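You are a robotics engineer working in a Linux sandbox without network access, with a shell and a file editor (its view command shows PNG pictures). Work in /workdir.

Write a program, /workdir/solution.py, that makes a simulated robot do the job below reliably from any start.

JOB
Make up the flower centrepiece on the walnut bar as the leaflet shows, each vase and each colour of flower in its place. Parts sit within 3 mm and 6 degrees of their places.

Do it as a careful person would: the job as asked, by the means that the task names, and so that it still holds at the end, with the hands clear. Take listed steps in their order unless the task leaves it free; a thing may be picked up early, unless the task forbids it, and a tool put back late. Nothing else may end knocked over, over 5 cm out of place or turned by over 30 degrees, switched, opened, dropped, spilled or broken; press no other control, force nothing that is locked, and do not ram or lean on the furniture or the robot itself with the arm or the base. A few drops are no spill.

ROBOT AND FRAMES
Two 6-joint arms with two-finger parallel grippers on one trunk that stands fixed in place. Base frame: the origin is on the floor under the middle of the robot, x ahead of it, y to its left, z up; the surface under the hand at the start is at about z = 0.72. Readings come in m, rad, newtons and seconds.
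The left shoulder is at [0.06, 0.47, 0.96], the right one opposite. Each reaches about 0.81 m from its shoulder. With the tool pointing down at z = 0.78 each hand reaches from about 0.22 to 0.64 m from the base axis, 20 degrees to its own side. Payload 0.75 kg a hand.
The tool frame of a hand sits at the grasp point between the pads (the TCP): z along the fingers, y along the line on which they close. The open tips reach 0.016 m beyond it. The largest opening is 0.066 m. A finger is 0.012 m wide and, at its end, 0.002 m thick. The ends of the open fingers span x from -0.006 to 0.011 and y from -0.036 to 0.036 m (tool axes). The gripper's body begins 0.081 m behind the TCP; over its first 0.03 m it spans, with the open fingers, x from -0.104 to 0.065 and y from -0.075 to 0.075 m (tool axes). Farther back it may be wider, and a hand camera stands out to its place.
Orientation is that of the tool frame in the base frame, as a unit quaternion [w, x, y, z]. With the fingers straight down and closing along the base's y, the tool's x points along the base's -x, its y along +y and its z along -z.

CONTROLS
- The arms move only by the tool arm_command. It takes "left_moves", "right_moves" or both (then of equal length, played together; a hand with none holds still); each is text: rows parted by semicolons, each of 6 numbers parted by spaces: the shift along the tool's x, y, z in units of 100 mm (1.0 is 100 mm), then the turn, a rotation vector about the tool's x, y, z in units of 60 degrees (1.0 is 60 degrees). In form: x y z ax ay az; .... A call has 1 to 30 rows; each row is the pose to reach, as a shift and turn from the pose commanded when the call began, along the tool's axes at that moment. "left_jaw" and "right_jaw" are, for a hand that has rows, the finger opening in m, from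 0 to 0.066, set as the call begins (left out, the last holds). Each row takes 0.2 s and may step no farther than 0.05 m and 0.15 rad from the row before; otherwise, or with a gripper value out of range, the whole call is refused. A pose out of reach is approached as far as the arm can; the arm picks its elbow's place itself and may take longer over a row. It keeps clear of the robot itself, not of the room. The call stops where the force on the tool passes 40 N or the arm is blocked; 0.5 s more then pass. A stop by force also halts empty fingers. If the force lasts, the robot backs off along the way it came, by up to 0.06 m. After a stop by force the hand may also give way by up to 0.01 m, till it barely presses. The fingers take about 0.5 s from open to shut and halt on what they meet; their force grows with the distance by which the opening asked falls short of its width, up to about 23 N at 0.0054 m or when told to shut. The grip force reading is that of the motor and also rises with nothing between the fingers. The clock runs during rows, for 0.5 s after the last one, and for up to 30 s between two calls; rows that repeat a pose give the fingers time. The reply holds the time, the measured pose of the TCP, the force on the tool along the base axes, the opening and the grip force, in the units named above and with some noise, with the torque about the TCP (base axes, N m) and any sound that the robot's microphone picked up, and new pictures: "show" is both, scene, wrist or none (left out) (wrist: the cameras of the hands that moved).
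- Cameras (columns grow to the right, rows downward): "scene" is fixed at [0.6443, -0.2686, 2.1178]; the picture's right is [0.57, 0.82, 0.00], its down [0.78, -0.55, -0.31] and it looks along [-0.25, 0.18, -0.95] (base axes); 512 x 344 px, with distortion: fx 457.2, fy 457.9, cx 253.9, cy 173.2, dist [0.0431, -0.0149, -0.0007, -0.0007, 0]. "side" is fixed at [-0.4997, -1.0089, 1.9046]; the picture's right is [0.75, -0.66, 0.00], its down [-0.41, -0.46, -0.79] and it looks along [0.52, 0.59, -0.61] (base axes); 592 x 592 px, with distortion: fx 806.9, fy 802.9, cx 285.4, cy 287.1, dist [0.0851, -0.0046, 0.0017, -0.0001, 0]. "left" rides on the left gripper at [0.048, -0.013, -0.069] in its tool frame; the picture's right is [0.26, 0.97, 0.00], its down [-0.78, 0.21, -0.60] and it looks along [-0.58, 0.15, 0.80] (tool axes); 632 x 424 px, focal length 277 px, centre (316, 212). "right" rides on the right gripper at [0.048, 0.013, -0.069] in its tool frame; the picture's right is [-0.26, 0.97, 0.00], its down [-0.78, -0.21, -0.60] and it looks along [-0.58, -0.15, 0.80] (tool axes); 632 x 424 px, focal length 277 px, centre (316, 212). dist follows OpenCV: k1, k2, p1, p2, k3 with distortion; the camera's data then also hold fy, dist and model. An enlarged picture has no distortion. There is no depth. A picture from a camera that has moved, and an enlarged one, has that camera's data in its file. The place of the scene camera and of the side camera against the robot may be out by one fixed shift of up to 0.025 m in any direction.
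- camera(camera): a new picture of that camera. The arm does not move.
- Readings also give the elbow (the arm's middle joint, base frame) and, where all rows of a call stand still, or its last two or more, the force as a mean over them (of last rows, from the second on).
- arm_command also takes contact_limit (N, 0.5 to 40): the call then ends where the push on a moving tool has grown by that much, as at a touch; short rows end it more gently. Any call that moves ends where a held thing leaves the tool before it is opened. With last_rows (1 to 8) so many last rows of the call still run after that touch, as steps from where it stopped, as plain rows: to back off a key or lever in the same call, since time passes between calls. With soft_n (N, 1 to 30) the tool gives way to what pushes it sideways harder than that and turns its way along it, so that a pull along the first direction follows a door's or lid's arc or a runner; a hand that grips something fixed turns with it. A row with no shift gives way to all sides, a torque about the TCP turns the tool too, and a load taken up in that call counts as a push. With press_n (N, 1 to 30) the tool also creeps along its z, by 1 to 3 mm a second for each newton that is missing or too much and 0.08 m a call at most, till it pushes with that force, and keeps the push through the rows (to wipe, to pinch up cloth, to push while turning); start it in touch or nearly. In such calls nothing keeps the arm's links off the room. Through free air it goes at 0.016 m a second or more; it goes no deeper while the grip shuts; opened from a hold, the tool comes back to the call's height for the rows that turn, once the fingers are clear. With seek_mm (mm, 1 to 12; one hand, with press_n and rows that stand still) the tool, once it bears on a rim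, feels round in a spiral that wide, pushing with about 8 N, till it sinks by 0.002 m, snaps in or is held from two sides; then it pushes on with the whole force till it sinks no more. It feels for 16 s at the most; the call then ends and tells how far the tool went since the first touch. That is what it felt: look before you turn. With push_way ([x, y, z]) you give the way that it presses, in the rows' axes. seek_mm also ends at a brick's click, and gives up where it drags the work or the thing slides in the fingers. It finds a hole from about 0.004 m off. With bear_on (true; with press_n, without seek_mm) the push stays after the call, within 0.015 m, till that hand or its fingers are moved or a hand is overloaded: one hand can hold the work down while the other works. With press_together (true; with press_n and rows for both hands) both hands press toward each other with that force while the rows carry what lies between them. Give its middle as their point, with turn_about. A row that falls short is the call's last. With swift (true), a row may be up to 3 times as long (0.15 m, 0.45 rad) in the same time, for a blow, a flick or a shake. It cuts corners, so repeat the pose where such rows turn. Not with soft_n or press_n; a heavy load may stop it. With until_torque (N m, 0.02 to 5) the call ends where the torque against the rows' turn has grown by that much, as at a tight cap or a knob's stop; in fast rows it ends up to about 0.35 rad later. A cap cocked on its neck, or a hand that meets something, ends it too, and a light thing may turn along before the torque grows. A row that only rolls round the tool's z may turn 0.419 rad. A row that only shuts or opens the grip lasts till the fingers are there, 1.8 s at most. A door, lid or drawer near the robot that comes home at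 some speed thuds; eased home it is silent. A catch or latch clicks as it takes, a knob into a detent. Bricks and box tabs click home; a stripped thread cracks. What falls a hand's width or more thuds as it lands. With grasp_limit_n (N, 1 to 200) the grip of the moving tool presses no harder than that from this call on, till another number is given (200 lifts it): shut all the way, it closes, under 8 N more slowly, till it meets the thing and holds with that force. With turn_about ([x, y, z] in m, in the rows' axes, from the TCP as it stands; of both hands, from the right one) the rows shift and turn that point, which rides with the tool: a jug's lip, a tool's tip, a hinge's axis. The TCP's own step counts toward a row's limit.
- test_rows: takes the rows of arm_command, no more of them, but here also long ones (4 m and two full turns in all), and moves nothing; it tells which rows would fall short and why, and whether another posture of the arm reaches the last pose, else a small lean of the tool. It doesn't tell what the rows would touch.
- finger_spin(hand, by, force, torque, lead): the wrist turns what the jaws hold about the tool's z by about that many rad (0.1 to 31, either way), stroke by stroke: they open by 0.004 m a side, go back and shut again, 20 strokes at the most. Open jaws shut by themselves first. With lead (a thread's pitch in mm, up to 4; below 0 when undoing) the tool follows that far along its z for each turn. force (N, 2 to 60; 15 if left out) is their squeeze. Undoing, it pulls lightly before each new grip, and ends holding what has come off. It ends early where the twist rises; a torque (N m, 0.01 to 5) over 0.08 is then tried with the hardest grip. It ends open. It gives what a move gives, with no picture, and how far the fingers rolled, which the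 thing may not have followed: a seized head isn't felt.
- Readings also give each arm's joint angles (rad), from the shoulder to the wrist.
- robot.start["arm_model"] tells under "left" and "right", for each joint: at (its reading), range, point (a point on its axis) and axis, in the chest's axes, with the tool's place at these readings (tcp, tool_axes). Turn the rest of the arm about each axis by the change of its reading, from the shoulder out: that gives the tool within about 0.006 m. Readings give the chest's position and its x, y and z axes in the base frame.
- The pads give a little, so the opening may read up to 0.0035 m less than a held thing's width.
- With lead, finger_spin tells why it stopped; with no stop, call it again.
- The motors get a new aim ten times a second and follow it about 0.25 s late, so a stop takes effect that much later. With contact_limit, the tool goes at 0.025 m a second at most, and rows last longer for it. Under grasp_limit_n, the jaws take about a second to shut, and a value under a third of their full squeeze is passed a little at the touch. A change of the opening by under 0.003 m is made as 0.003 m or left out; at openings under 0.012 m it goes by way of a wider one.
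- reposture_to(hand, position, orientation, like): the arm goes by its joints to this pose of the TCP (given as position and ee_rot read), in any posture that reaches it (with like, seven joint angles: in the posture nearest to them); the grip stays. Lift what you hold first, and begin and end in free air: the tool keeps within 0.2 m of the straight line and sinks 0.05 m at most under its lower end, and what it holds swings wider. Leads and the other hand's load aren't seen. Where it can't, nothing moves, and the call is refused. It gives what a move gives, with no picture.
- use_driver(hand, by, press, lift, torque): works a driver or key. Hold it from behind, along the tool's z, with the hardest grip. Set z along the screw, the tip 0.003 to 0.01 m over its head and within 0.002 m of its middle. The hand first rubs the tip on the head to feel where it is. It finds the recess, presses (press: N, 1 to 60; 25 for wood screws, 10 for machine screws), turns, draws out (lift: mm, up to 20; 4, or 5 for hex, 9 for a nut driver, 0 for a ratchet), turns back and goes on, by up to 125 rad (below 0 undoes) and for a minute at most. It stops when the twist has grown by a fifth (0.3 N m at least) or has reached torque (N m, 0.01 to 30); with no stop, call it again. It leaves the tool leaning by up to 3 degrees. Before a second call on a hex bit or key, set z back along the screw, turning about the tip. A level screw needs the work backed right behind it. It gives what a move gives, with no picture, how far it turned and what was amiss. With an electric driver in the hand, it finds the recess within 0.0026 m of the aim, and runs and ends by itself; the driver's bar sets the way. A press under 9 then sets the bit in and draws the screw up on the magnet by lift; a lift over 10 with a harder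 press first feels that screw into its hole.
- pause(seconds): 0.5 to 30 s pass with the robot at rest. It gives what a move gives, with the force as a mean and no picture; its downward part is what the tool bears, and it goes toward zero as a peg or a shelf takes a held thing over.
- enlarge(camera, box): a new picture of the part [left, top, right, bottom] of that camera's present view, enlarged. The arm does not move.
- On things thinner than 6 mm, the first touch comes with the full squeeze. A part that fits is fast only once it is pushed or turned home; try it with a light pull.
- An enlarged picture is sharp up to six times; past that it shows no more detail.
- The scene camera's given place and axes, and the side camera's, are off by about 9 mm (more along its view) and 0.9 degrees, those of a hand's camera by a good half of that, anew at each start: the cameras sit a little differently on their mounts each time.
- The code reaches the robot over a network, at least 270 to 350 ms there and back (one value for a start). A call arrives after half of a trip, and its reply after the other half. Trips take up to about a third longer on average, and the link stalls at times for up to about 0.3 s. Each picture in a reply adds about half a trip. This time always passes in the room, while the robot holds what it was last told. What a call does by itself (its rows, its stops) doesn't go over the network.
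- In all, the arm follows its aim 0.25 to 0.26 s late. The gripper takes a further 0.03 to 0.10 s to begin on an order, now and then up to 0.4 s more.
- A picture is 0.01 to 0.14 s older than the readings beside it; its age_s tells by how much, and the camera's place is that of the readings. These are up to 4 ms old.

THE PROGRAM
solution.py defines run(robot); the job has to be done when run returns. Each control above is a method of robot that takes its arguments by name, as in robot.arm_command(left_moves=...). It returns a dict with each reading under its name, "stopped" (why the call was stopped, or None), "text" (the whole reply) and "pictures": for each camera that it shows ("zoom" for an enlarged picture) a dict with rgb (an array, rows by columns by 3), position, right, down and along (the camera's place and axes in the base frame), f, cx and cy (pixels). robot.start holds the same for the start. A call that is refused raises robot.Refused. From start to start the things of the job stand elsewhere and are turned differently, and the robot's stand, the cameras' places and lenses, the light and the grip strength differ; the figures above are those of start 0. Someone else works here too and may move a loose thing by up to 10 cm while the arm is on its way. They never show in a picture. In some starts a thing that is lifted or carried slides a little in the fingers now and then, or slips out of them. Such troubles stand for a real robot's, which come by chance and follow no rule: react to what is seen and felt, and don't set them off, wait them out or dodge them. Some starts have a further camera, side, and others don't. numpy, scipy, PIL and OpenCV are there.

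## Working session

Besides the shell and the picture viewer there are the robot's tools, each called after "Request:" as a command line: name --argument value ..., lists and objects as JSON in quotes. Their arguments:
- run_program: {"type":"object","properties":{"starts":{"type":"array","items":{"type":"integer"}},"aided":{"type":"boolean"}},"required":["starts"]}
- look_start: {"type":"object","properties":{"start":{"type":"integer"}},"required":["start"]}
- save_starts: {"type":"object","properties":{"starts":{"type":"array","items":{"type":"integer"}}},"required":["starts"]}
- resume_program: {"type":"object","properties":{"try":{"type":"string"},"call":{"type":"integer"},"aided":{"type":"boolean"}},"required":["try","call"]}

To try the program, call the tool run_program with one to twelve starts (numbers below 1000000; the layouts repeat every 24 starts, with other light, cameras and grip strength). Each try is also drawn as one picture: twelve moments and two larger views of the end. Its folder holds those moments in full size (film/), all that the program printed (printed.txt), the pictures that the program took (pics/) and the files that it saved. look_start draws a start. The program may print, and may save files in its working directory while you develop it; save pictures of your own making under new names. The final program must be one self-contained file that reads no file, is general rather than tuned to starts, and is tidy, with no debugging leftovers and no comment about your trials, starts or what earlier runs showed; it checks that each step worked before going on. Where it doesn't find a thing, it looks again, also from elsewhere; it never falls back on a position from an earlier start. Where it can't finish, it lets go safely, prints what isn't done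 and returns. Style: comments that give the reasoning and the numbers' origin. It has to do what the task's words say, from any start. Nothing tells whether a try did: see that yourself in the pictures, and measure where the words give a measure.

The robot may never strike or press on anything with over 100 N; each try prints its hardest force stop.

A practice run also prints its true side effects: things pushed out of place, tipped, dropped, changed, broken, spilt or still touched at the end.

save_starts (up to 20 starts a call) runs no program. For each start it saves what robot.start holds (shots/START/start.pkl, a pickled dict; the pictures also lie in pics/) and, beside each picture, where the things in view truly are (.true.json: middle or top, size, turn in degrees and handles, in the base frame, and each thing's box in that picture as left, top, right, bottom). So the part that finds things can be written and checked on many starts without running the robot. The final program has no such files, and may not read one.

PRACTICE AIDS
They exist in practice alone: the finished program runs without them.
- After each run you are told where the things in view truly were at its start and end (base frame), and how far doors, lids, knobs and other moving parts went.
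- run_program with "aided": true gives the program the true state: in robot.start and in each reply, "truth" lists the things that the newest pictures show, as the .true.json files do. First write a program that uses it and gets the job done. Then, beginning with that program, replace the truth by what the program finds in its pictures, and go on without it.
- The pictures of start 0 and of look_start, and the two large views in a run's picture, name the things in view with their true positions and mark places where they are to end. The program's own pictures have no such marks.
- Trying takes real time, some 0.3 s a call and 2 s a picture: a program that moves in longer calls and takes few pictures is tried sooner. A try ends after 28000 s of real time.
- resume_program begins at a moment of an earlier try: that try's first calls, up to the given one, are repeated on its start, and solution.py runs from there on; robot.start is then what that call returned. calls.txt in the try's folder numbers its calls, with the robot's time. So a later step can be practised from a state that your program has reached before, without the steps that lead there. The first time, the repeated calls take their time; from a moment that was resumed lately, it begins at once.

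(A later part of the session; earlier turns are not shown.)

```bash
cd /workdir; wc -l src/*; ls; ls ex
```

```text
    84 src/a_head.py
   266 src/b_arm.py
   212 src/c_view.py
   109 src/d_things.py
   200 src/e_parts.py
    98 src/f_calib.py
   221 src/g_survey.py
   139 src/h_plan.py
   204 src/i_table.py
   371 src/j_skills.py
   421 src/k_job.py
  2325 total
build.py
dev.py
ex
harness.py
mont.py
pics
runs
shots
solution.py
src
src_025
src_027
start0
stats.py
v
a1.py
a2.py
a3.py
a4.py
a5.py
a6.py
bar.py
base.py
common.py
cupdim.py
d2.py
d3.py
d5.py
dim.py
dry.py
e1.py
e2.py
e3.py
f1.py
fb.py
fl.py
fl2.py
g1.py
g2.py
h1.py
h2.py
h3.py
hand.py
m3.py
m4.py
ms.py
ms2.py
p1.py
p2.py
p3.py
r1.py
r2.py
redo.py
res.py
s1.py
s2.py
sum.py
t1.py
t10.py
t11.py
t2.py
t3.py
t4.py
t5.py
t6.py
t7.py
t8.py
t9.py
tips.py
txt.py
vis.py
```

```bash
cd /workdir; cat src/a_head.py src/b_arm.py
```

```text
"""Make up the flower centrepiece on the walnut bar.

The leaflet's steps, in order: three tall vases, four short vases, three candle cups, three
tealights, then the red, the yellow and the white flowers.

The sockets leave half a millimetre of play, far less than the error of the arms' readings, so
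the program first calibrates both arms and all cameras on the bar, whose shape is known.  Parts
are found by the scene camera, measured again by the hand that takes them, and watched from the
side by the other hand while they go in.  All lengths are in metres, all angles in radians.
"""
import collections
import copy
import itertools

import cv2
import numpy as np
from scipy.linalg import block_diag
from scipy.spatial.transform import Rotation

UP = np.array([0.0, 0.0, 1.0])
TABLE = 0.72  # the calibration ties the world frame to the table top at this height


class Setback(Exception):
    """A step did not work out; the job looks at the table again and makes a new plan."""


class Replan(Exception):
    """The held part does not lie in the fingers as the plan assumed."""


def unit(v):
    return v / np.maximum(np.linalg.norm(v, axis=-1, keepdims=True), 1e-12)


def norm(v):
    return np.linalg.norm(v, axis=-1)


def turn(axis, angle):
    """Rotation matrices about coordinate axis 0, 1 or 2, for one angle or an array of them."""
    angle = np.asarray(angle, float)
    i, j = (axis + 1) % 3, (axis + 2) % 3
    m = np.zeros(angle.shape + (3, 3))
    m[..., axis, axis] = 1
    m[..., i, i] = m[..., j, j] = np.cos(angle)
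    m[..., j, i] = np.sin(angle)
    m[..., i, j] = -m[..., j, i]
    return m


def from_rotvec(v):
    return cv2.Rodrigues(np.asarray(v, float))[0]


def to_rotvec(m):
    return Rotation.from_matrix(m).as_rotvec()


def frame_about(axis):
    """A right-handed frame whose z is the given axis; the identity for an upright one."""
    swing = np.cross(UP, axis)
    if norm(swing) < 1e-9:
        return np.eye(3) if axis[2] > 0 else turn(0, np.pi)
    return from_rotvec(unit(swing) * np.arctan2(norm(swing), axis[2]))


def angle_between(a, b):
    return np.arccos(np.clip(np.sum(unit(a) * unit(b), -1), -1, 1))


def tool_axes(heading, pitch):
    """Fingers down, then raised by pitch toward the heading; the hand's camera is underneath."""
    return turn(2, heading) @ turn(1, np.pi - np.asarray(pitch))


def grid(*axes):
    """All combinations of the given values, one to a row."""
    return np.stack(np.meshgrid(*axes, indexing="ij"), -1).reshape(-1, len(axes))


def ring(count):
    a = (np.arange(count) + 0.3) * 2 * np.pi / count
    return np.stack([np.cos(a), np.sin(a), 0 * a], 1)


# ---------------------------------------------------------------------------------- the arms

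# Link lengths as robot.start["arm_model"] gives them; the upper arm is cranked by 0.05955.
UPPER, CRANK = np.hypot(0.3, 0.05955), np.arctan2(0.05955, 0.3)
FOREARM, HAND = 0.3, 0.19974
# The joint ranges used: inside the arm's own, and away from the two singular postures
# (elbow stretched at CRANK, wrist straight at 0), where the controller would swing.
JOINT_LOW = np.array([-2.0, -1.5, 0.42, -2.9, 0.18, -2.9])
JOINT_HIGH = np.array([2.0, 1.17, 2.95, 2.9, 2.08, 2.9])
# A soft joint comes to rest off its aim: it sags under the weight beyond it, and friction holds it
# anywhere within a band.  Fitted to the readings, each as a fixed part and a part per metre of lever.
SAG = np.array([[0, 0.0006, 0.0041, 0, 0, 0], [0, 0.0347, 0.016, 0.1035, 0.0735, 0]])
HALF_BAND = np.array([[0.0049, 0.0026, 0, 0.0027, 0.0016, 0.0059], [0, 0.0193, 0.026, 0, 0.0317, 0]])
JAW_MAX = 0.066
# Spread expected of: six joint zeros, the shoulder's place, the camera's place and its aim.
CALIBRATION_SPREAD = np.array([0.012] * 3 + [0.05] * 3 + [0.004] * 3 + [0.006] * 3 + [0.01] * 3)


def links(q):
    """Elbow, wrist and TCP (from the shoulder) and the tool's axes, for one or many postures."""
    waist = turn(2, q[..., 0])
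    elbow = (waist @ turn(1, q[..., 1] + CRANK))[..., 2] * UPPER
    forearm = waist @ turn(1, q[..., 1] + q[..., 2])
    wrist = elbow + forearm[..., 2] * FOREARM
    axes = forearm @ turn(2, q[..., 3]) @ turn(1, q[..., 4]) @ turn(2, q[..., 5])
    return elbow, wrist, wrist + axes[..., 2] * HAND, axes


def reach_to(wrist):
    """The first three joints that put the wrist there, elbow up; stretched if it is too far."""
    out = np.hypot(wrist[..., 0], wrist[..., 1])
    cos = np.clip((np.sum(wrist ** 2, -1) - UPPER ** 2 - FOREARM ** 2) / (2 * UPPER * FOREARM), -1, 1)
    bend = np.arccos(cos)
    lean = np.arctan2(out, wrist[..., 2]) - np.arctan2(FOREARM * np.sin(bend), UPPER + FOREARM * cos)
    return np.stack([np.arctan2(wrist[..., 1], wrist[..., 0]), lean - CRANK, bend + CRANK], -1)


def levers(q):
    """The lever that the weight has on each joint in one posture."""
    elbow, wrist, tcp, _ = links(q)
    hand = 0.45 * wrist + 0.55 * tcp
    out = turn(2, q[0])[:, 0]
    rolled = turn(2, q[0]) @ turn(1, q[1] + q[2]) @ turn(2, q[3])
    twist = np.cross(UP, hand - wrist) @ rolled
    return np.array([0, (elbow + wrist + hand) @ out / 2, (hand + 0.6 * wrist - 1.6 * elbow) @ out / 1.3,
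                     twist[2], twist[1], 0])


class Arm:
    """One arm.  Poses and postures here are true ones: the readings plus the calibration."""

    def __init__(self, robot, side):
        self.robot, self.side = robot, side
        model = robot.start["arm_model"][side]
        self.mount = np.add(robot.start["chest position"], model["point"][1])
        self.out = 1 if side == "left" else -1  # the sign of y on this arm's side
        self.mirror = np.array([-self.out, 1, 1, -self.out, 1, -self.out], float)
        self.calibration = np.zeros(15)
        self.held = None  # the part in the fingers
        self.grasp = None  # how it lies there
        self.read(robot.start)
        self.jaw = JAW_MAX
        self.aim = self.joints.copy()  # the joint readings last commanded
        self.aim_known = False
        self.lead = np.zeros(6)  # where the aim lies in each joint's band: -1 to 1
        self.trim = np.zeros((6, 2))  # what has been learned of each joint's sag and band
        self.doubt = np.tile(np.diag([0.004, 0.002]) ** 2, (6, 1, 1))  # and its covariance

    def read(self, reply):
        """Take in the readings.  The joint angles are coarse, so the pose reading refines them."""
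        w, x, y, z = reply[self.side + "_ee_rot"]
        axes = Rotation.from_quat([x, y, z, w]).as_matrix()
        q = np.array(reply[self.side + "_joint angles"])[[0, 1, 3, 4, 5, 6]] * self.mirror
        _, _, tcp, turned = links(q + np.vstack([np.zeros(6), 1e-5 * np.eye(6)]))
        # Errors in units of the readings' steadiness: 0.1 mm, 0.7 mrad, and 0.6 mrad a joint.
        error = np.hstack([(tcp + self.mount - reply[self.side + "_position"]) / 1e-4,
                           to_rotvec(turned @ axes.T) / 7e-4])
        slope = (error[1:] - error[0]).T / 1e-5
        self.joints = q - np.linalg.solve(slope.T @ slope + np.eye(6) / 6e-4 ** 2, slope.T @ error[0])
        self.width = reply[self.side + "_grip_width"]

    @property
    def shoulder(self):
        return self.mount + self.calibration[6:9]

    @property
    def q(self):
        return self.joints + self.calibration[:6]

    def pose(self, q=None):
        _, _, tcp, axes = links(self.q if q is None else q)
        return tcp + self.shoulder, axes

    def hold(self, part):
        """Note how the part lies in the fingers."""
        tcp, axes = self.pose()
        self.held, self.grasp.foot, self.grasp.axis = part, (part.foot - tcp) @ axes, part.axis @ axes

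    def carried(self):
        """The held part, brought up to date with the hand's pose."""
        tcp, axes = self.pose()
        self.held.foot, self.held.axis = tcp + axes @ self.grasp.foot, axes @ self.grasp.axis
        return self.held

    def solve(self, tcp, axes):
        """The posture for a pose (or for arrays of poses), with the wrist bent the usual way."""
        first = reach_to(tcp - axes[..., 2] * HAND - self.shoulder)
        m = np.swapaxes(turn(2, first[..., 0]) @ turn(1, first[..., 1] + first[..., 2]), -1, -2) @ axes
        last = [np.arctan2(m[..., 1, 2], m[..., 0, 2]), np.arccos(np.clip(m[..., 2, 2], -1, 1)),
                np.arctan2(m[..., 2, 1], -m[..., 2, 0])]
        return np.concatenate([first, np.stack(last, -1)], -1)

    def room(self, q):
        """How far the posture is inside the ranges used; below zero it is not to be taken."""
        q = q - self.calibration[:6]
        return np.minimum(q - JOINT_LOW, JOINT_HIGH - q).min(-1)

    def settle_at(self, q):
        """Go to a posture by the one absolute command, after which the aim is known exactly."""
        self.aim = q - self.calibration[:6]
        _, _, tcp, axes = links(self.aim)
        x, y, z, w = Rotation.from_matrix(axes).as_quat()
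        self.read(self.robot.reposture_to(
            hand=self.side, position=(tcp + self.mount).tolist(), orientation=[w, x, y, z],
            like=np.insert(self.aim * self.mirror, 2, 0.0).tolist()))
        self.lead, self.aim_known = np.zeros(6), True

    def send(self, aims, jaw=None, **options):
        """Command joint readings, one to a row; steps too long for a row are split."""
        rows = [self.aim]
        for aim in aims:
            _, _, tcp, axes = links(np.array([rows[-1], aim]))
            count = int(max(norm(tcp[1] - tcp[0]) / 0.042, norm(to_rotvec(axes[0].T @ axes[1])) / 0.125,
                            abs(aim - rows[-1]).max() / 0.2)) + 1
            rows += list(np.linspace(rows[-1], aim, count + 1)[1:])
        if jaw is not None:
            self.jaw = float(np.clip(jaw, 0, JAW_MAX))
            options[self.side + "_jaw"] = self.jaw
        for first in range(1, len(rows), 30):
            _, _, tcp, axes = links(np.array(rows[first - 1:first + 30]))
            moves = np.hstack([(tcp[1:] - tcp[0]) @ axes[0] / 0.1,
                               to_rotvec(axes[0].T @ axes[1:]) / (np.pi / 3)])
            options[self.side + "_moves"] = ";".join(" ".join("%.6f" % v for v in row) for row in moves)
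            reply = self.robot.arm_command(**options)
            self.read(reply)
            self.aim = rows[min(first + 29, len(rows) - 1)]
            if reply["stopped"] or "out of reach" in reply["text"]:
                note("STOP", self.side, reply["text"].splitlines()[-1])  #DBG
                # A stop makes the measured pose the commanded one; a row that fell short leaves
                # the aim where the arm was last able to go.
                self.lead, self.aim_known = np.zeros(6), False
                self.aim = self.joints - (0 if reply["stopped"] else self.give(self.q))
                raise Setback("the %s arm stopped: %s" % (self.side, reply["stopped"] or "out of reach"))
        return reply

    def give(self, q):
        """By how much the readings will differ from the aim in this posture, with the present lead."""
        lever = levers(q)
        band = HALF_BAND[0] + HALF_BAND[1] * abs(lever) + self.trim[:, 1]
        return SAG[0] + SAG[1] * lever + self.trim[:, 0] - self.lead * band

    def follow(self, path, free=True, **options):
        """Follow postures.  A joint that has to move is led by its friction; one that has not is
        aimed at the middle of its band, where nothing shakes it loose."""
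        start = last = self.q
        self.lead, aims = np.zeros(6), []
        for q in path:
            moves = abs(q - last) > 0.0007
            self.lead = np.where(moves, np.sign(q - last), self.lead)
            last = np.where(moves, q, last)
            aims.append(q - self.calibration[:6] - self.give(q))
        reply = self.send(aims, **options)
        self.doubt += np.diag([0.0008, 0.0004]) ** 2 + np.diag([0.008, 0.002]) ** 2 * min(norm(last - start), 1)
        if free:  # nothing was touched, so the miss tells of the joints that moved (a Kalman step)
            seen = np.stack([abs(self.lead), -self.lead], 1)
            spread = np.einsum("jab,jb->ja", self.doubt, seen)
            gain = spread / (np.sum(spread * seen, 1, keepdims=True) + 0.0018 ** 2)
            self.trim += gain * np.clip(self.q - path[-1], -0.02, 0.02)[:, None]
            self.trim = np.clip(self.trim, [-0.04, -0.003], [0.04, 0.004])
            self.trim[0, 0] = 0  # the waist's axis is upright
            self.doubt -= gain[:, :, None] * spread[:, None]
        return reply

    def line(self, tcp, axes, step):
        """Postures along the straight line from the present pose, slowing down at its end."""
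        here, turned = self.pose()
        swing = to_rotvec(turned.T @ axes)
        count = int(max(norm(tcp - here), 0.2 * norm(swing)) / step) + 1
        share = np.r_[np.arange(1, count) / count, 1 - 0.3 / count, 1] if count > 1 else np.ones(1)
        path = self.solve(here + share[:, None] * (tcp - here),
                          turned @ Rotation.from_rotvec(share[:, None] * swing).as_matrix())
        if self.room(path[-1]) < -0.16 or abs(np.diff(np.vstack([self.q, path]), axis=0)).max() > 0.7:
            raise Setback("the %s arm cannot follow the line" % self.side)
        return list(path)

    def glide(self, tcp, axes, step=0.008, **options):
        return self.follow(self.line(tcp, axes, step), **options)

    def shifted(self, point, shifts, joints=(1, 1, 1)):
        """Postures that shift a point of the tool (given in its axes) a little, by the chosen ones
        of waist, shoulder and elbow alone.  Every joint moves in small jumps, so the fewer the better."""
        tcp, axes = self.pose(self.q + 1e-4 * np.eye(4, 6, -1))
        places = tcp + axes @ point
        slope = (places[1:] - places[0]).T / 1e-4 * joints
        steps = np.linalg.solve(slope.T @ slope + 0.0005 * np.eye(3), slope.T @ np.transpose(shifts)).T
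        return list(self.q + np.pad(steps, ((0, 0), (0, 3))))

    def home_in(self, tcp, axes, within=0.001, point=np.zeros(3), tries=10):
        """Bring a point of the tool to where it lies at this pose; tells whether that worked.

        within is the miss allowed: one number, or three for outward, sideways and upward.
        """
        goal = tcp + axes @ point
        for left in range(tries, -1, -1):
            here, turned = self.pose()
            miss = goal - here - turned @ point
            off = abs(miss @ turn(2, self.q[0])) > within
            aimed = norm(to_rotvec(turned.T @ axes)) < (0.016 if 2 * left > tries else 0.03)
            if left == 0 or aimed and not off.any():
                return not off.any()
            in_plane = off[0] | off[2]
            self.follow(self.shifted(point, [miss], (off[1], in_plane, in_plane)) if aimed else [self.solve(tcp, axes)])

    def look(self, point=None, size=None):
        """A picture from rest; enlarged to show that much around a point, if one is given."""
        if point is None:
            reply = self.robot.arm_command(**{self.side + "_moves": "0 0 0 0 0 0", "show": "wrist"})
            self.read(reply)
            self.view = View(reply["pictures"][self.side], self)
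            return self.view
        self.read(self.robot.pause(seconds=0.5))
        self.view.joints = self.joints
        box = self.view.at(*self.view.placed(self.calibration)).box_around(point, size)
        return View(self.robot.enlarge(camera=self.side, box=box)["pictures"]["zoom"], self)

    def set_jaw(self, width, **options):
        """Open or shut on the spot; four rows cover the fingers' delay and travel."""
        return self.send([self.aim] * 4, jaw=width, **options)

    def swing(self, start, goal, rise=0.0, count=24):
        """Postures for a long move: the wrist sweeps round the shoulder, with a hump of rise."""
        share = np.linspace(0, 1, count + 1)[1:]
        share = (share ** 2 * (3 - 2 * share))[:, None]
        path = start + share * (goal - start)
        _, wrist, _, _ = links(np.array([start, goal]))
        ends = np.stack([np.hypot(wrist[:, 0], wrist[:, 1]), wrist[:, 2]], 1)
        out, height = (ends[0] + share * (ends[1] - ends[0])).T
        height = height + rise * np.sqrt(np.sin(np.pi * share[:, 0]).clip(0))
        out = np.minimum(out, np.sqrt(np.maximum(max(0.595, norm(wrist).max()) ** 2 - height ** 2, 0.01)))
        path[:, :3] = reach_to(np.stack([out * np.cos(path[:, 0]), out * np.sin(path[:, 0]), height], 1))
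        return path

    def raised(self, q, height):
        """Postures from q straight up to that height of the TCP, drawn in where the reach ends."""
        tcp, axes = self.pose(q)
        lifts = np.linspace(0, max(height - tcp[2], 0), int(max(height - tcp[2], 0) / 0.02) + 2)
        wrist = tcp + lifts[:, None] * UP - axes[:, 2] * HAND - self.shoulder
        most = np.sqrt(max(0.598, norm(wrist[0])) ** 2 - wrist[:, 2] ** 2)
        wrist[:, :2] *= np.minimum(most / norm(wrist[:, :2]), 1)[:, None]
        return self.solve(wrist + axes[:, 2] * HAND + self.shoulder, np.broadcast_to(axes, (len(lifts), 3, 3)))

    def parked(self):
        """Folded beside the shoulder, out of the scene camera's way and the other arm's."""
        return self.solve(self.mount + [0.17, 0.02 * self.out, 0.14], tool_axes(0.1 * self.out, 0.1))
```

```bash
cd /workdir; cat src/c_view.py src/d_things.py
```

```text
# --------------------------------------------------------------------- pictures and edge fits

# Which side of an edge is the lighter is judged mostly by blue, of which the olive stems have
# less than anything behind them, even the green block.
LIGHTER = np.array([0.15, 0.15, 0.95], np.float32)
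NEAR, WIDE = (4, 3, 2, 2), (10, 6, 4, 3, 2, 2)  # reaches in pixels, for a fit that starts 1 mm or 3 mm off


def firm(spread):
    """The information matrix of unknowns with these spreads."""
    return np.diag(np.asarray(spread, float) ** -2)


class View:
    """A picture with its camera.  For a hand's camera, arm and joints tell where it was."""

    firmness = firm([0.0007] * 3 + [0.002] * 3)  # how well its pose is known after the calibration

    def __init__(self, picture, arm=None):
        self.rgb = np.asarray(picture["rgb"])
        self.eye = np.array(picture["position"], float)
        u, _, vt = np.linalg.svd(np.array([picture["right"], picture["down"], picture["along"]]).T)
        self.axes = u @ vt
        self.focal = np.array([picture["f"], picture.get("fy", picture["f"])], float)
        self.centre = np.array([picture["cx"], picture["cy"]]) - 0.5  # pixel centres are whole
        self.lens = picture.get("dist")
        self.smooth = cv2.GaussianBlur(self.rgb.astype(np.float32), (0, 0), 0.7)
        self.arm = arm
        if arm:
            self.joints, self.width = arm.joints.copy(), arm.width
            _, _, tcp, axes = links(self.joints)
            self.on_tool = axes.T @ (self.eye - tcp - arm.mount), axes.T @ self.axes
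            self.eye, self.axes = self.placed(arm.calibration)

    def placed(self, calibration):
        _, _, tcp, axes = links(self.joints + calibration[:6])
        eye = self.arm.mount + calibration[6:9] + tcp + axes @ (self.on_tool[0] + calibration[9:12])
        return eye, axes @ from_rotvec(calibration[12:]) @ self.on_tool[1]

    def at(self, eye, axes):
        other = copy.copy(self)
        other.eye, other.axes = eye, axes
        return other

    def nudged(self, x):
        return self.at(self.eye + x[:3], from_rotvec(x[3:6]) @ self.axes)

    def project(self, points):
        d = (points - self.eye) @ self.axes
        p = d[..., :2] / np.maximum(d[..., 2:], 1e-3)
        if self.lens is not None:
            k1, k2, p1, p2 = self.lens[:4]
            r2 = np.minimum(np.sum(p ** 2, -1, keepdims=True), 2.0)
            p = p * (1 + k1 * r2 + k2 * r2 ** 2 + 2 * (p @ [p2, p1])[..., None]) + r2 * [p2, p1]
        return p * self.focal + self.centre

    def inside(self, pixels, border=3):
        return np.all((pixels > border) & (pixels < np.array(self.rgb.shape[1::-1]) - 1 - border), -1)

    def scale(self, point):
        """Pixels to a metre at that point."""
        return self.focal[0] / max((point - self.eye) @ self.axes[:, 2], 0.03)

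    def box_around(self, point, size):
        """The part of the picture that shows a ball of that size; at most six times enlarged."""
        whole = np.array(self.rgb.shape[1::-1])
        half = whole / 2 * np.clip(size * self.scale(point) / whole[1], 1 / 6, 1)
        middle = np.clip(self.project(point), half, whole - half)
        return np.round(np.r_[middle - half, middle + half]).astype(int).tolist()

    def plan(self, xs, ys, z, image=None):
        """The picture as seen from above on the level z; rows run along xs, columns along ys."""
        pixels = self.project(grid(xs, ys, [z])).reshape(len(xs), len(ys), 2)
        return sample(self.smooth if image is None else image, pixels), self.inside(pixels, 1)


def sample(image, pixels):
    """Interpolated values at an array of pixels of any shape."""
    flat = pixels.reshape(-1, 2).astype(np.float32)
    padded = np.vstack([flat, np.zeros((-len(flat) % 1024, 2), np.float32)]).reshape(-1, 1024, 2)
    values = cv2.remap(image, padded, None, cv2.INTER_LINEAR, borderMode=cv2.BORDER_REPLICATE)
    return values.reshape((-1,) + image.shape[2:])[:len(flat)].reshape(pixels.shape[:-1] + image.shape[2:])


class Outline:
    """Points on a thing's edges.  At each: the edge's direction, the way out of the thing,
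    whether the picture gets lighter (+1) or darker (-1) that way or either (0), and whether
    the edge faces the camera."""

    def __init__(self, pieces):
        columns = zip(*[(p, np.broadcast_to(t, p.shape), np.broadcast_to(o, p.shape),
                         np.broadcast_to(s, len(p)), np.broadcast_to(f, len(p))) for p, t, o, s, f in pieces])
        self.points, self.along, self.out, self.step, self.facing = map(np.concatenate, columns)

    def in_picture(self, view):
        pixels = view.project(self.points)
        across = unit((view.project(self.points + 1e-4 * self.along) - pixels)[:, ::-1] * [1, -1])
        outward = np.sum((view.project(self.points + 1e-4 * self.out) - pixels) * across, 1)
        return pixels, across * np.where(outward < 0, -1, 1)[:, None]


def find_edges(view, pixels, across, step, reach):
    """The best colour edge within reach pixels of each point, and whether there is one."""
    s = np.arange(-reach - 1.5, reach + 1.51, 0.5)
    line = pixels[:, None] + across[:, None] * s[:, None]
    side = across[:, None, ::-1] * [1, -1]
    profile = np.mean([sample(view.smooth, line + k * side) for k in (-1.5, 0, 1.5)], 0)
    change = profile[:, 2:] - profile[:, :-2]
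    strength = norm(change) * (step[:, None] * (change @ LIGHTER) >= 0)
    left, middle, right = strength[:, :-2], strength[:, 1:-1], strength[:, 2:]
    s = s[2:-2]
    score = np.sqrt(middle) * (middle > left) * (middle >= right) * np.exp(-0.5 * (s / reach) ** 2)
    best = (np.arange(len(pixels)), score.argmax(1))
    a, b, c = left[best], middle[best], right[best]
    shift = s[best[1]] + np.clip(0.25 * (a - c) / np.minimum(a - 2 * b + c, -1e-6), -0.5, 0.5)
    return pixels + across * shift[:, None], (score[best] > 0) & (b > 2.5)  # grain stays below 2.5


class Sight:
    """One thing in one picture, as a function of the unknowns with the given indices.

    model(x) gives the view and the thing; hidden(points) tells which points are covered.
    """

    def __init__(self, model, unknowns, hidden=None):
        self.model, self.unknowns, self.hidden = model, list(unknowns), hidden
        self.seen = None

    def match(self, x, reach):
        view, thing = self.model(x)
        outline = thing.outline(view.eye)
        pixels, across = outline.in_picture(view)
        if self.seen is None or self.hidden is None:
            self.seen = ~self.hidden(outline.points) if self.hidden else np.ones(len(pixels), bool)
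        self.shown = self.seen & outline.facing & view.inside(pixels)
        edges, found = find_edges(view, pixels, across, outline.step, reach)
        self.used = self.shown & found
        self.edges, self.across = edges[self.used], across[self.used]

    def misses(self, x):
        view, thing = self.model(x)
        return np.sum((view.project(thing.outline(view.eye).points[self.used]) - self.edges) * self.across, 1)

    def agreement(self, x):
        """How many of the points in sight have an edge within a pixel, and how many there are."""
        return int(np.sum(abs(self.misses(x)) < 1.0)), int(self.shown.sum())


def fit(sights, prior, reaches, start=0.0):
    """Pull outlines onto the pictures' edges, which are sought within each of the reaches in turn
    (robust Gauss-Newton; prior is the information matrix of the unknowns, about zero).

    Neighbouring points share their errors, so each counts as if good to only one pixel.
    Returns the unknowns and their information matrix.
    """
    x = np.zeros(len(prior)) + start
    for reach in reaches:
        linear = []
        for sight in sights:
            if reach:
                sight.match(x, reach)
            miss = sight.misses(x)
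            slope = np.zeros((len(miss), len(x)))
            for i in sight.unknowns:
                slope[:, i] = (sight.misses(x + 1e-5 * (np.arange(len(x)) == i)) - miss) / 1e-5
            linear.append((miss, slope))
        miss, slope = map(np.concatenate, zip(*linear))
        step = np.zeros(len(x))
        for softness in (0.5, 0.35, 0.25, 0.25):
            weight = 1 / (1 + ((miss + slope @ step) / (softness * (reach or 2))) ** 2)
            information = slope.T @ (slope * weight[:, None]) + prior
            step = -np.linalg.solve(information, slope.T @ (weight * miss) + prior @ x)
        x += step
    return x, information


def fit_near_or_far(sights, prior):
    """Fit to the nearest edges, which cannot stray, and if few agree, also to those farther off.

    Returns how many points agreed and were shown, the unknowns, and their information matrix.
    """
    fits = []
    for reaches in (NEAR, WIDE):
        x, information = fit(sights, prior, reaches)
        fits.append((*np.sum([sight.agreement(x) for sight in sights], 0), x, information))
        if fits[-1][0] > 0.9 * fits[-1][1]:
            break
    return max(fits, key=lambda f: f[0])


def edge_directions(view, blur):
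    """At each pixel the direction of the edge there, of length 1 at a clear edge and 0 where there
    is none: first with its angle doubled, so that light on dark is the same as dark on light, then
    pointing to the lighter side."""
    picture = np.log(cv2.GaussianBlur(view.smooth, (0, 0), blur) + 20)
    gx, gy = (cv2.Sobel(picture, cv2.CV_32F, *order) / 8 for order in ((1, 0), (0, 1)))
    size = np.sum(gx ** 2 + gy ** 2, -1) + (0.015 / blur) ** 2
    return np.dstack([np.sum(gx ** 2 - gy ** 2, -1) / size, np.sum(2 * gx * gy, -1) / size,
                      gx @ LIGHTER / np.sqrt(size), gy @ LIGHTER / np.sqrt(size)])


def edge_scores(view, directions, outline, keep, shifts):
    """For each shift of an outline, how many of the points to keep lie along an edge."""
    keep = keep & outline.facing
    if not keep.any():
        return np.zeros(len(shifts))
    (x, y), step = outline.in_picture(view)[1][keep].T, outline.step[keep]
    wanted = np.stack([(x ** 2 - y ** 2) * (step == 0), 2 * x * y * (step == 0), x * step, y * step], 1)
    pixels = view.project(outline.points[keep] + shifts[:, None])
    return np.sum(np.sum(sample(directions, pixels) * wanted, -1) * view.inside(pixels), 1)


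# ---------------------------------------------------------------------------------- the things

# The bar, measured in enlarged pictures.  Its x runs from the leaflet's left to its right, its
# y away from the robot: seven vase sockets at the back, three cup sockets in front.
BAR_HALF = np.array([0.185, 0.060, 0.015])
BAR_TOP = TABLE + 0.030
SOCKETS = np.array([[0.052 * k, 0.028, 0] for k in range(-3, 4)] + [[0.104 * k, -0.026, 0] for k in (-1, 0, 1)])
SOCKET_RADII = [0.0134] * 7 + [0.0234] * 3


def box_distance(points, middle, axes, half):
    d = abs((points - middle) @ axes) - half
    return norm(np.maximum(d, 0)) + np.minimum(d.max(-1), 0)


class Bar:
    def __init__(self, x, y, yaw, filled=()):
        self.place = np.array([x, y, yaw], float)
        self.axes = turn(2, yaw)
        self.top = np.array([x, y, BAR_TOP])
        self.filled = filled  # sockets with a part in them, whose rims say nothing

    def moved(self, x):
        return Bar(*(self.place + x), self.filled)

    def socket(self, index):
        return self.top + self.axes @ SOCKETS[index]

    def outline(self, eye):
        pieces = []
        for index, radius in enumerate(SOCKET_RADII):
            out = ring(28 if index < 7 else 40) @ self.axes.T
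            pieces.append((self.socket(index) + radius * out, out[:, [1, 0, 2]] * [-1, 1, 0], out,
                           1, index not in self.filled))
        for i, count in ((0, 22), (1, 64)):
            along = self.axes[:, 1 - i]
            run = np.linspace(-0.96, 0.96, count)[:, None] * BAR_HALF[1 - i] * along
            for out in (self.axes[:, i], -self.axes[:, i]):
                middle = self.top + BAR_HALF[i] * out
                # Where the side is in view, the top's edge lies between two faces of walnut and
                # the lighter table begins at the foot; elsewhere it begins at the top's edge.
                in_view = unit(eye - middle) @ out
                pieces.append((middle + run, along, out, int(in_view < 0), True))
                pieces.append((middle + run - 2 * BAR_HALF[2] * UP, along, out, 1, in_view > 0.06))
        return Outline(pieces)

    def distance(self, points):
        return box_distance(points, self.top - BAR_HALF[2] * UP, self.axes, BAR_HALF)

    def probes(self, gap):
        """Pairs of points astride the edges, the first of each on the lighter side."""
        outline = self.outline(self.top + UP)
        points, out = outline.points[outline.facing][::2], outline.out[outline.facing][::2]
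        return points + gap * out, points - gap * out


def lightness(view, blur):
    return np.log(cv2.GaussianBlur(view.rgb[..., 1].astype(np.float32), (0, 0), blur) + 10)


def spot_bar(view, filled=()):
    """Search the whole table for the bar: dark sockets in a slab that is darker than the table."""
    xs, ys = np.arange(0.15, 0.95, 0.002), np.arange(-0.6, 0.6, 0.002)
    picture, _ = view.plan(xs, ys, BAR_TOP, lightness(view, 0.7))
    slopes = [cv2.Sobel(picture, cv2.CV_32F, *order) / 8 for order in ((0, 1), (1, 0))]
    size = np.hypot(*slopes) + 0.03  # edges count by their direction, hardly by their contrast
    best = (-1.0, None)
    for yaw in np.radians(np.arange(-130, -49, 2)):
        outline = Bar(0, 0, yaw, filled).outline(UP * 2)
        keep = outline.facing
        cells = np.round(outline.points[keep, :2] / 0.002).astype(int) + 100
        score = 0
        for i in (0, 1):
            kernel = np.zeros((201, 201), np.float32)
            np.add.at(kernel, tuple(cells.T), outline.out[keep, i] / keep.sum())
            score = score + cv2.filter2D(slopes[i] / size, -1, kernel, borderType=cv2.BORDER_CONSTANT)
        row, column = np.unravel_index(score.argmax(), score.shape)
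        if score.max() > best[0]:
            best = (score.max(), Bar(xs[row], ys[column], yaw, filled))
    note("spot_bar", best[0], best[1].place)  #DBG
    return best[1] if best[0] > 0.25 else None


def first_aim(view, bar, hidden):
    """A rough camera correction for an uncalibrated hand: slide the bar's pattern over the picture.

    The range covers 6 degrees of wrist error together with the scene camera's 35 mm.
    """
    picture = lightness(view, 1.5)
    light, dark = bar.probes(0.004)
    shifts = grid(*[np.arange(-72, 73, 3)] * 2)[:, None]
    open_air = (~hidden).astype(np.float32)
    best = (-np.inf,)
    for rise, roll in grid([-0.03, -0.015, 0, 0.015, 0.03], np.radians(np.arange(-8, 9, 2))):
        trial = view.nudged(np.r_[0, 0, rise, 0, 0, roll])
        a, b = trial.project(light) + shifts, trial.project(dark) + shifts
        contrast = np.clip(sample(picture, a) - sample(picture, b), -0.25, 0.25)
        score = np.sum(contrast * sample(open_air, b) * view.inside(b), 1)
        if score.max() > best[0]:
            best = (score.max(), trial.project(dark) + shifts[score.argmax()])
    x, keep = np.zeros(6), view.inside(best[1])
    for _ in range(4):
        trials = [view.nudged(x + d).project(dark[keep]).ravel() for d in np.vstack([np.zeros(6), 1e-5 * np.eye(6)])]
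        slope = (np.array(trials[1:]) - trials[0]).T / 1e-5
        hold = np.diag([1e5] * 3 + [1e3] * 3)
        x += np.linalg.solve(slope.T @ slope + hold, slope.T @ (best[1][keep].ravel() - trials[0]) - hold @ x)
    return x
```

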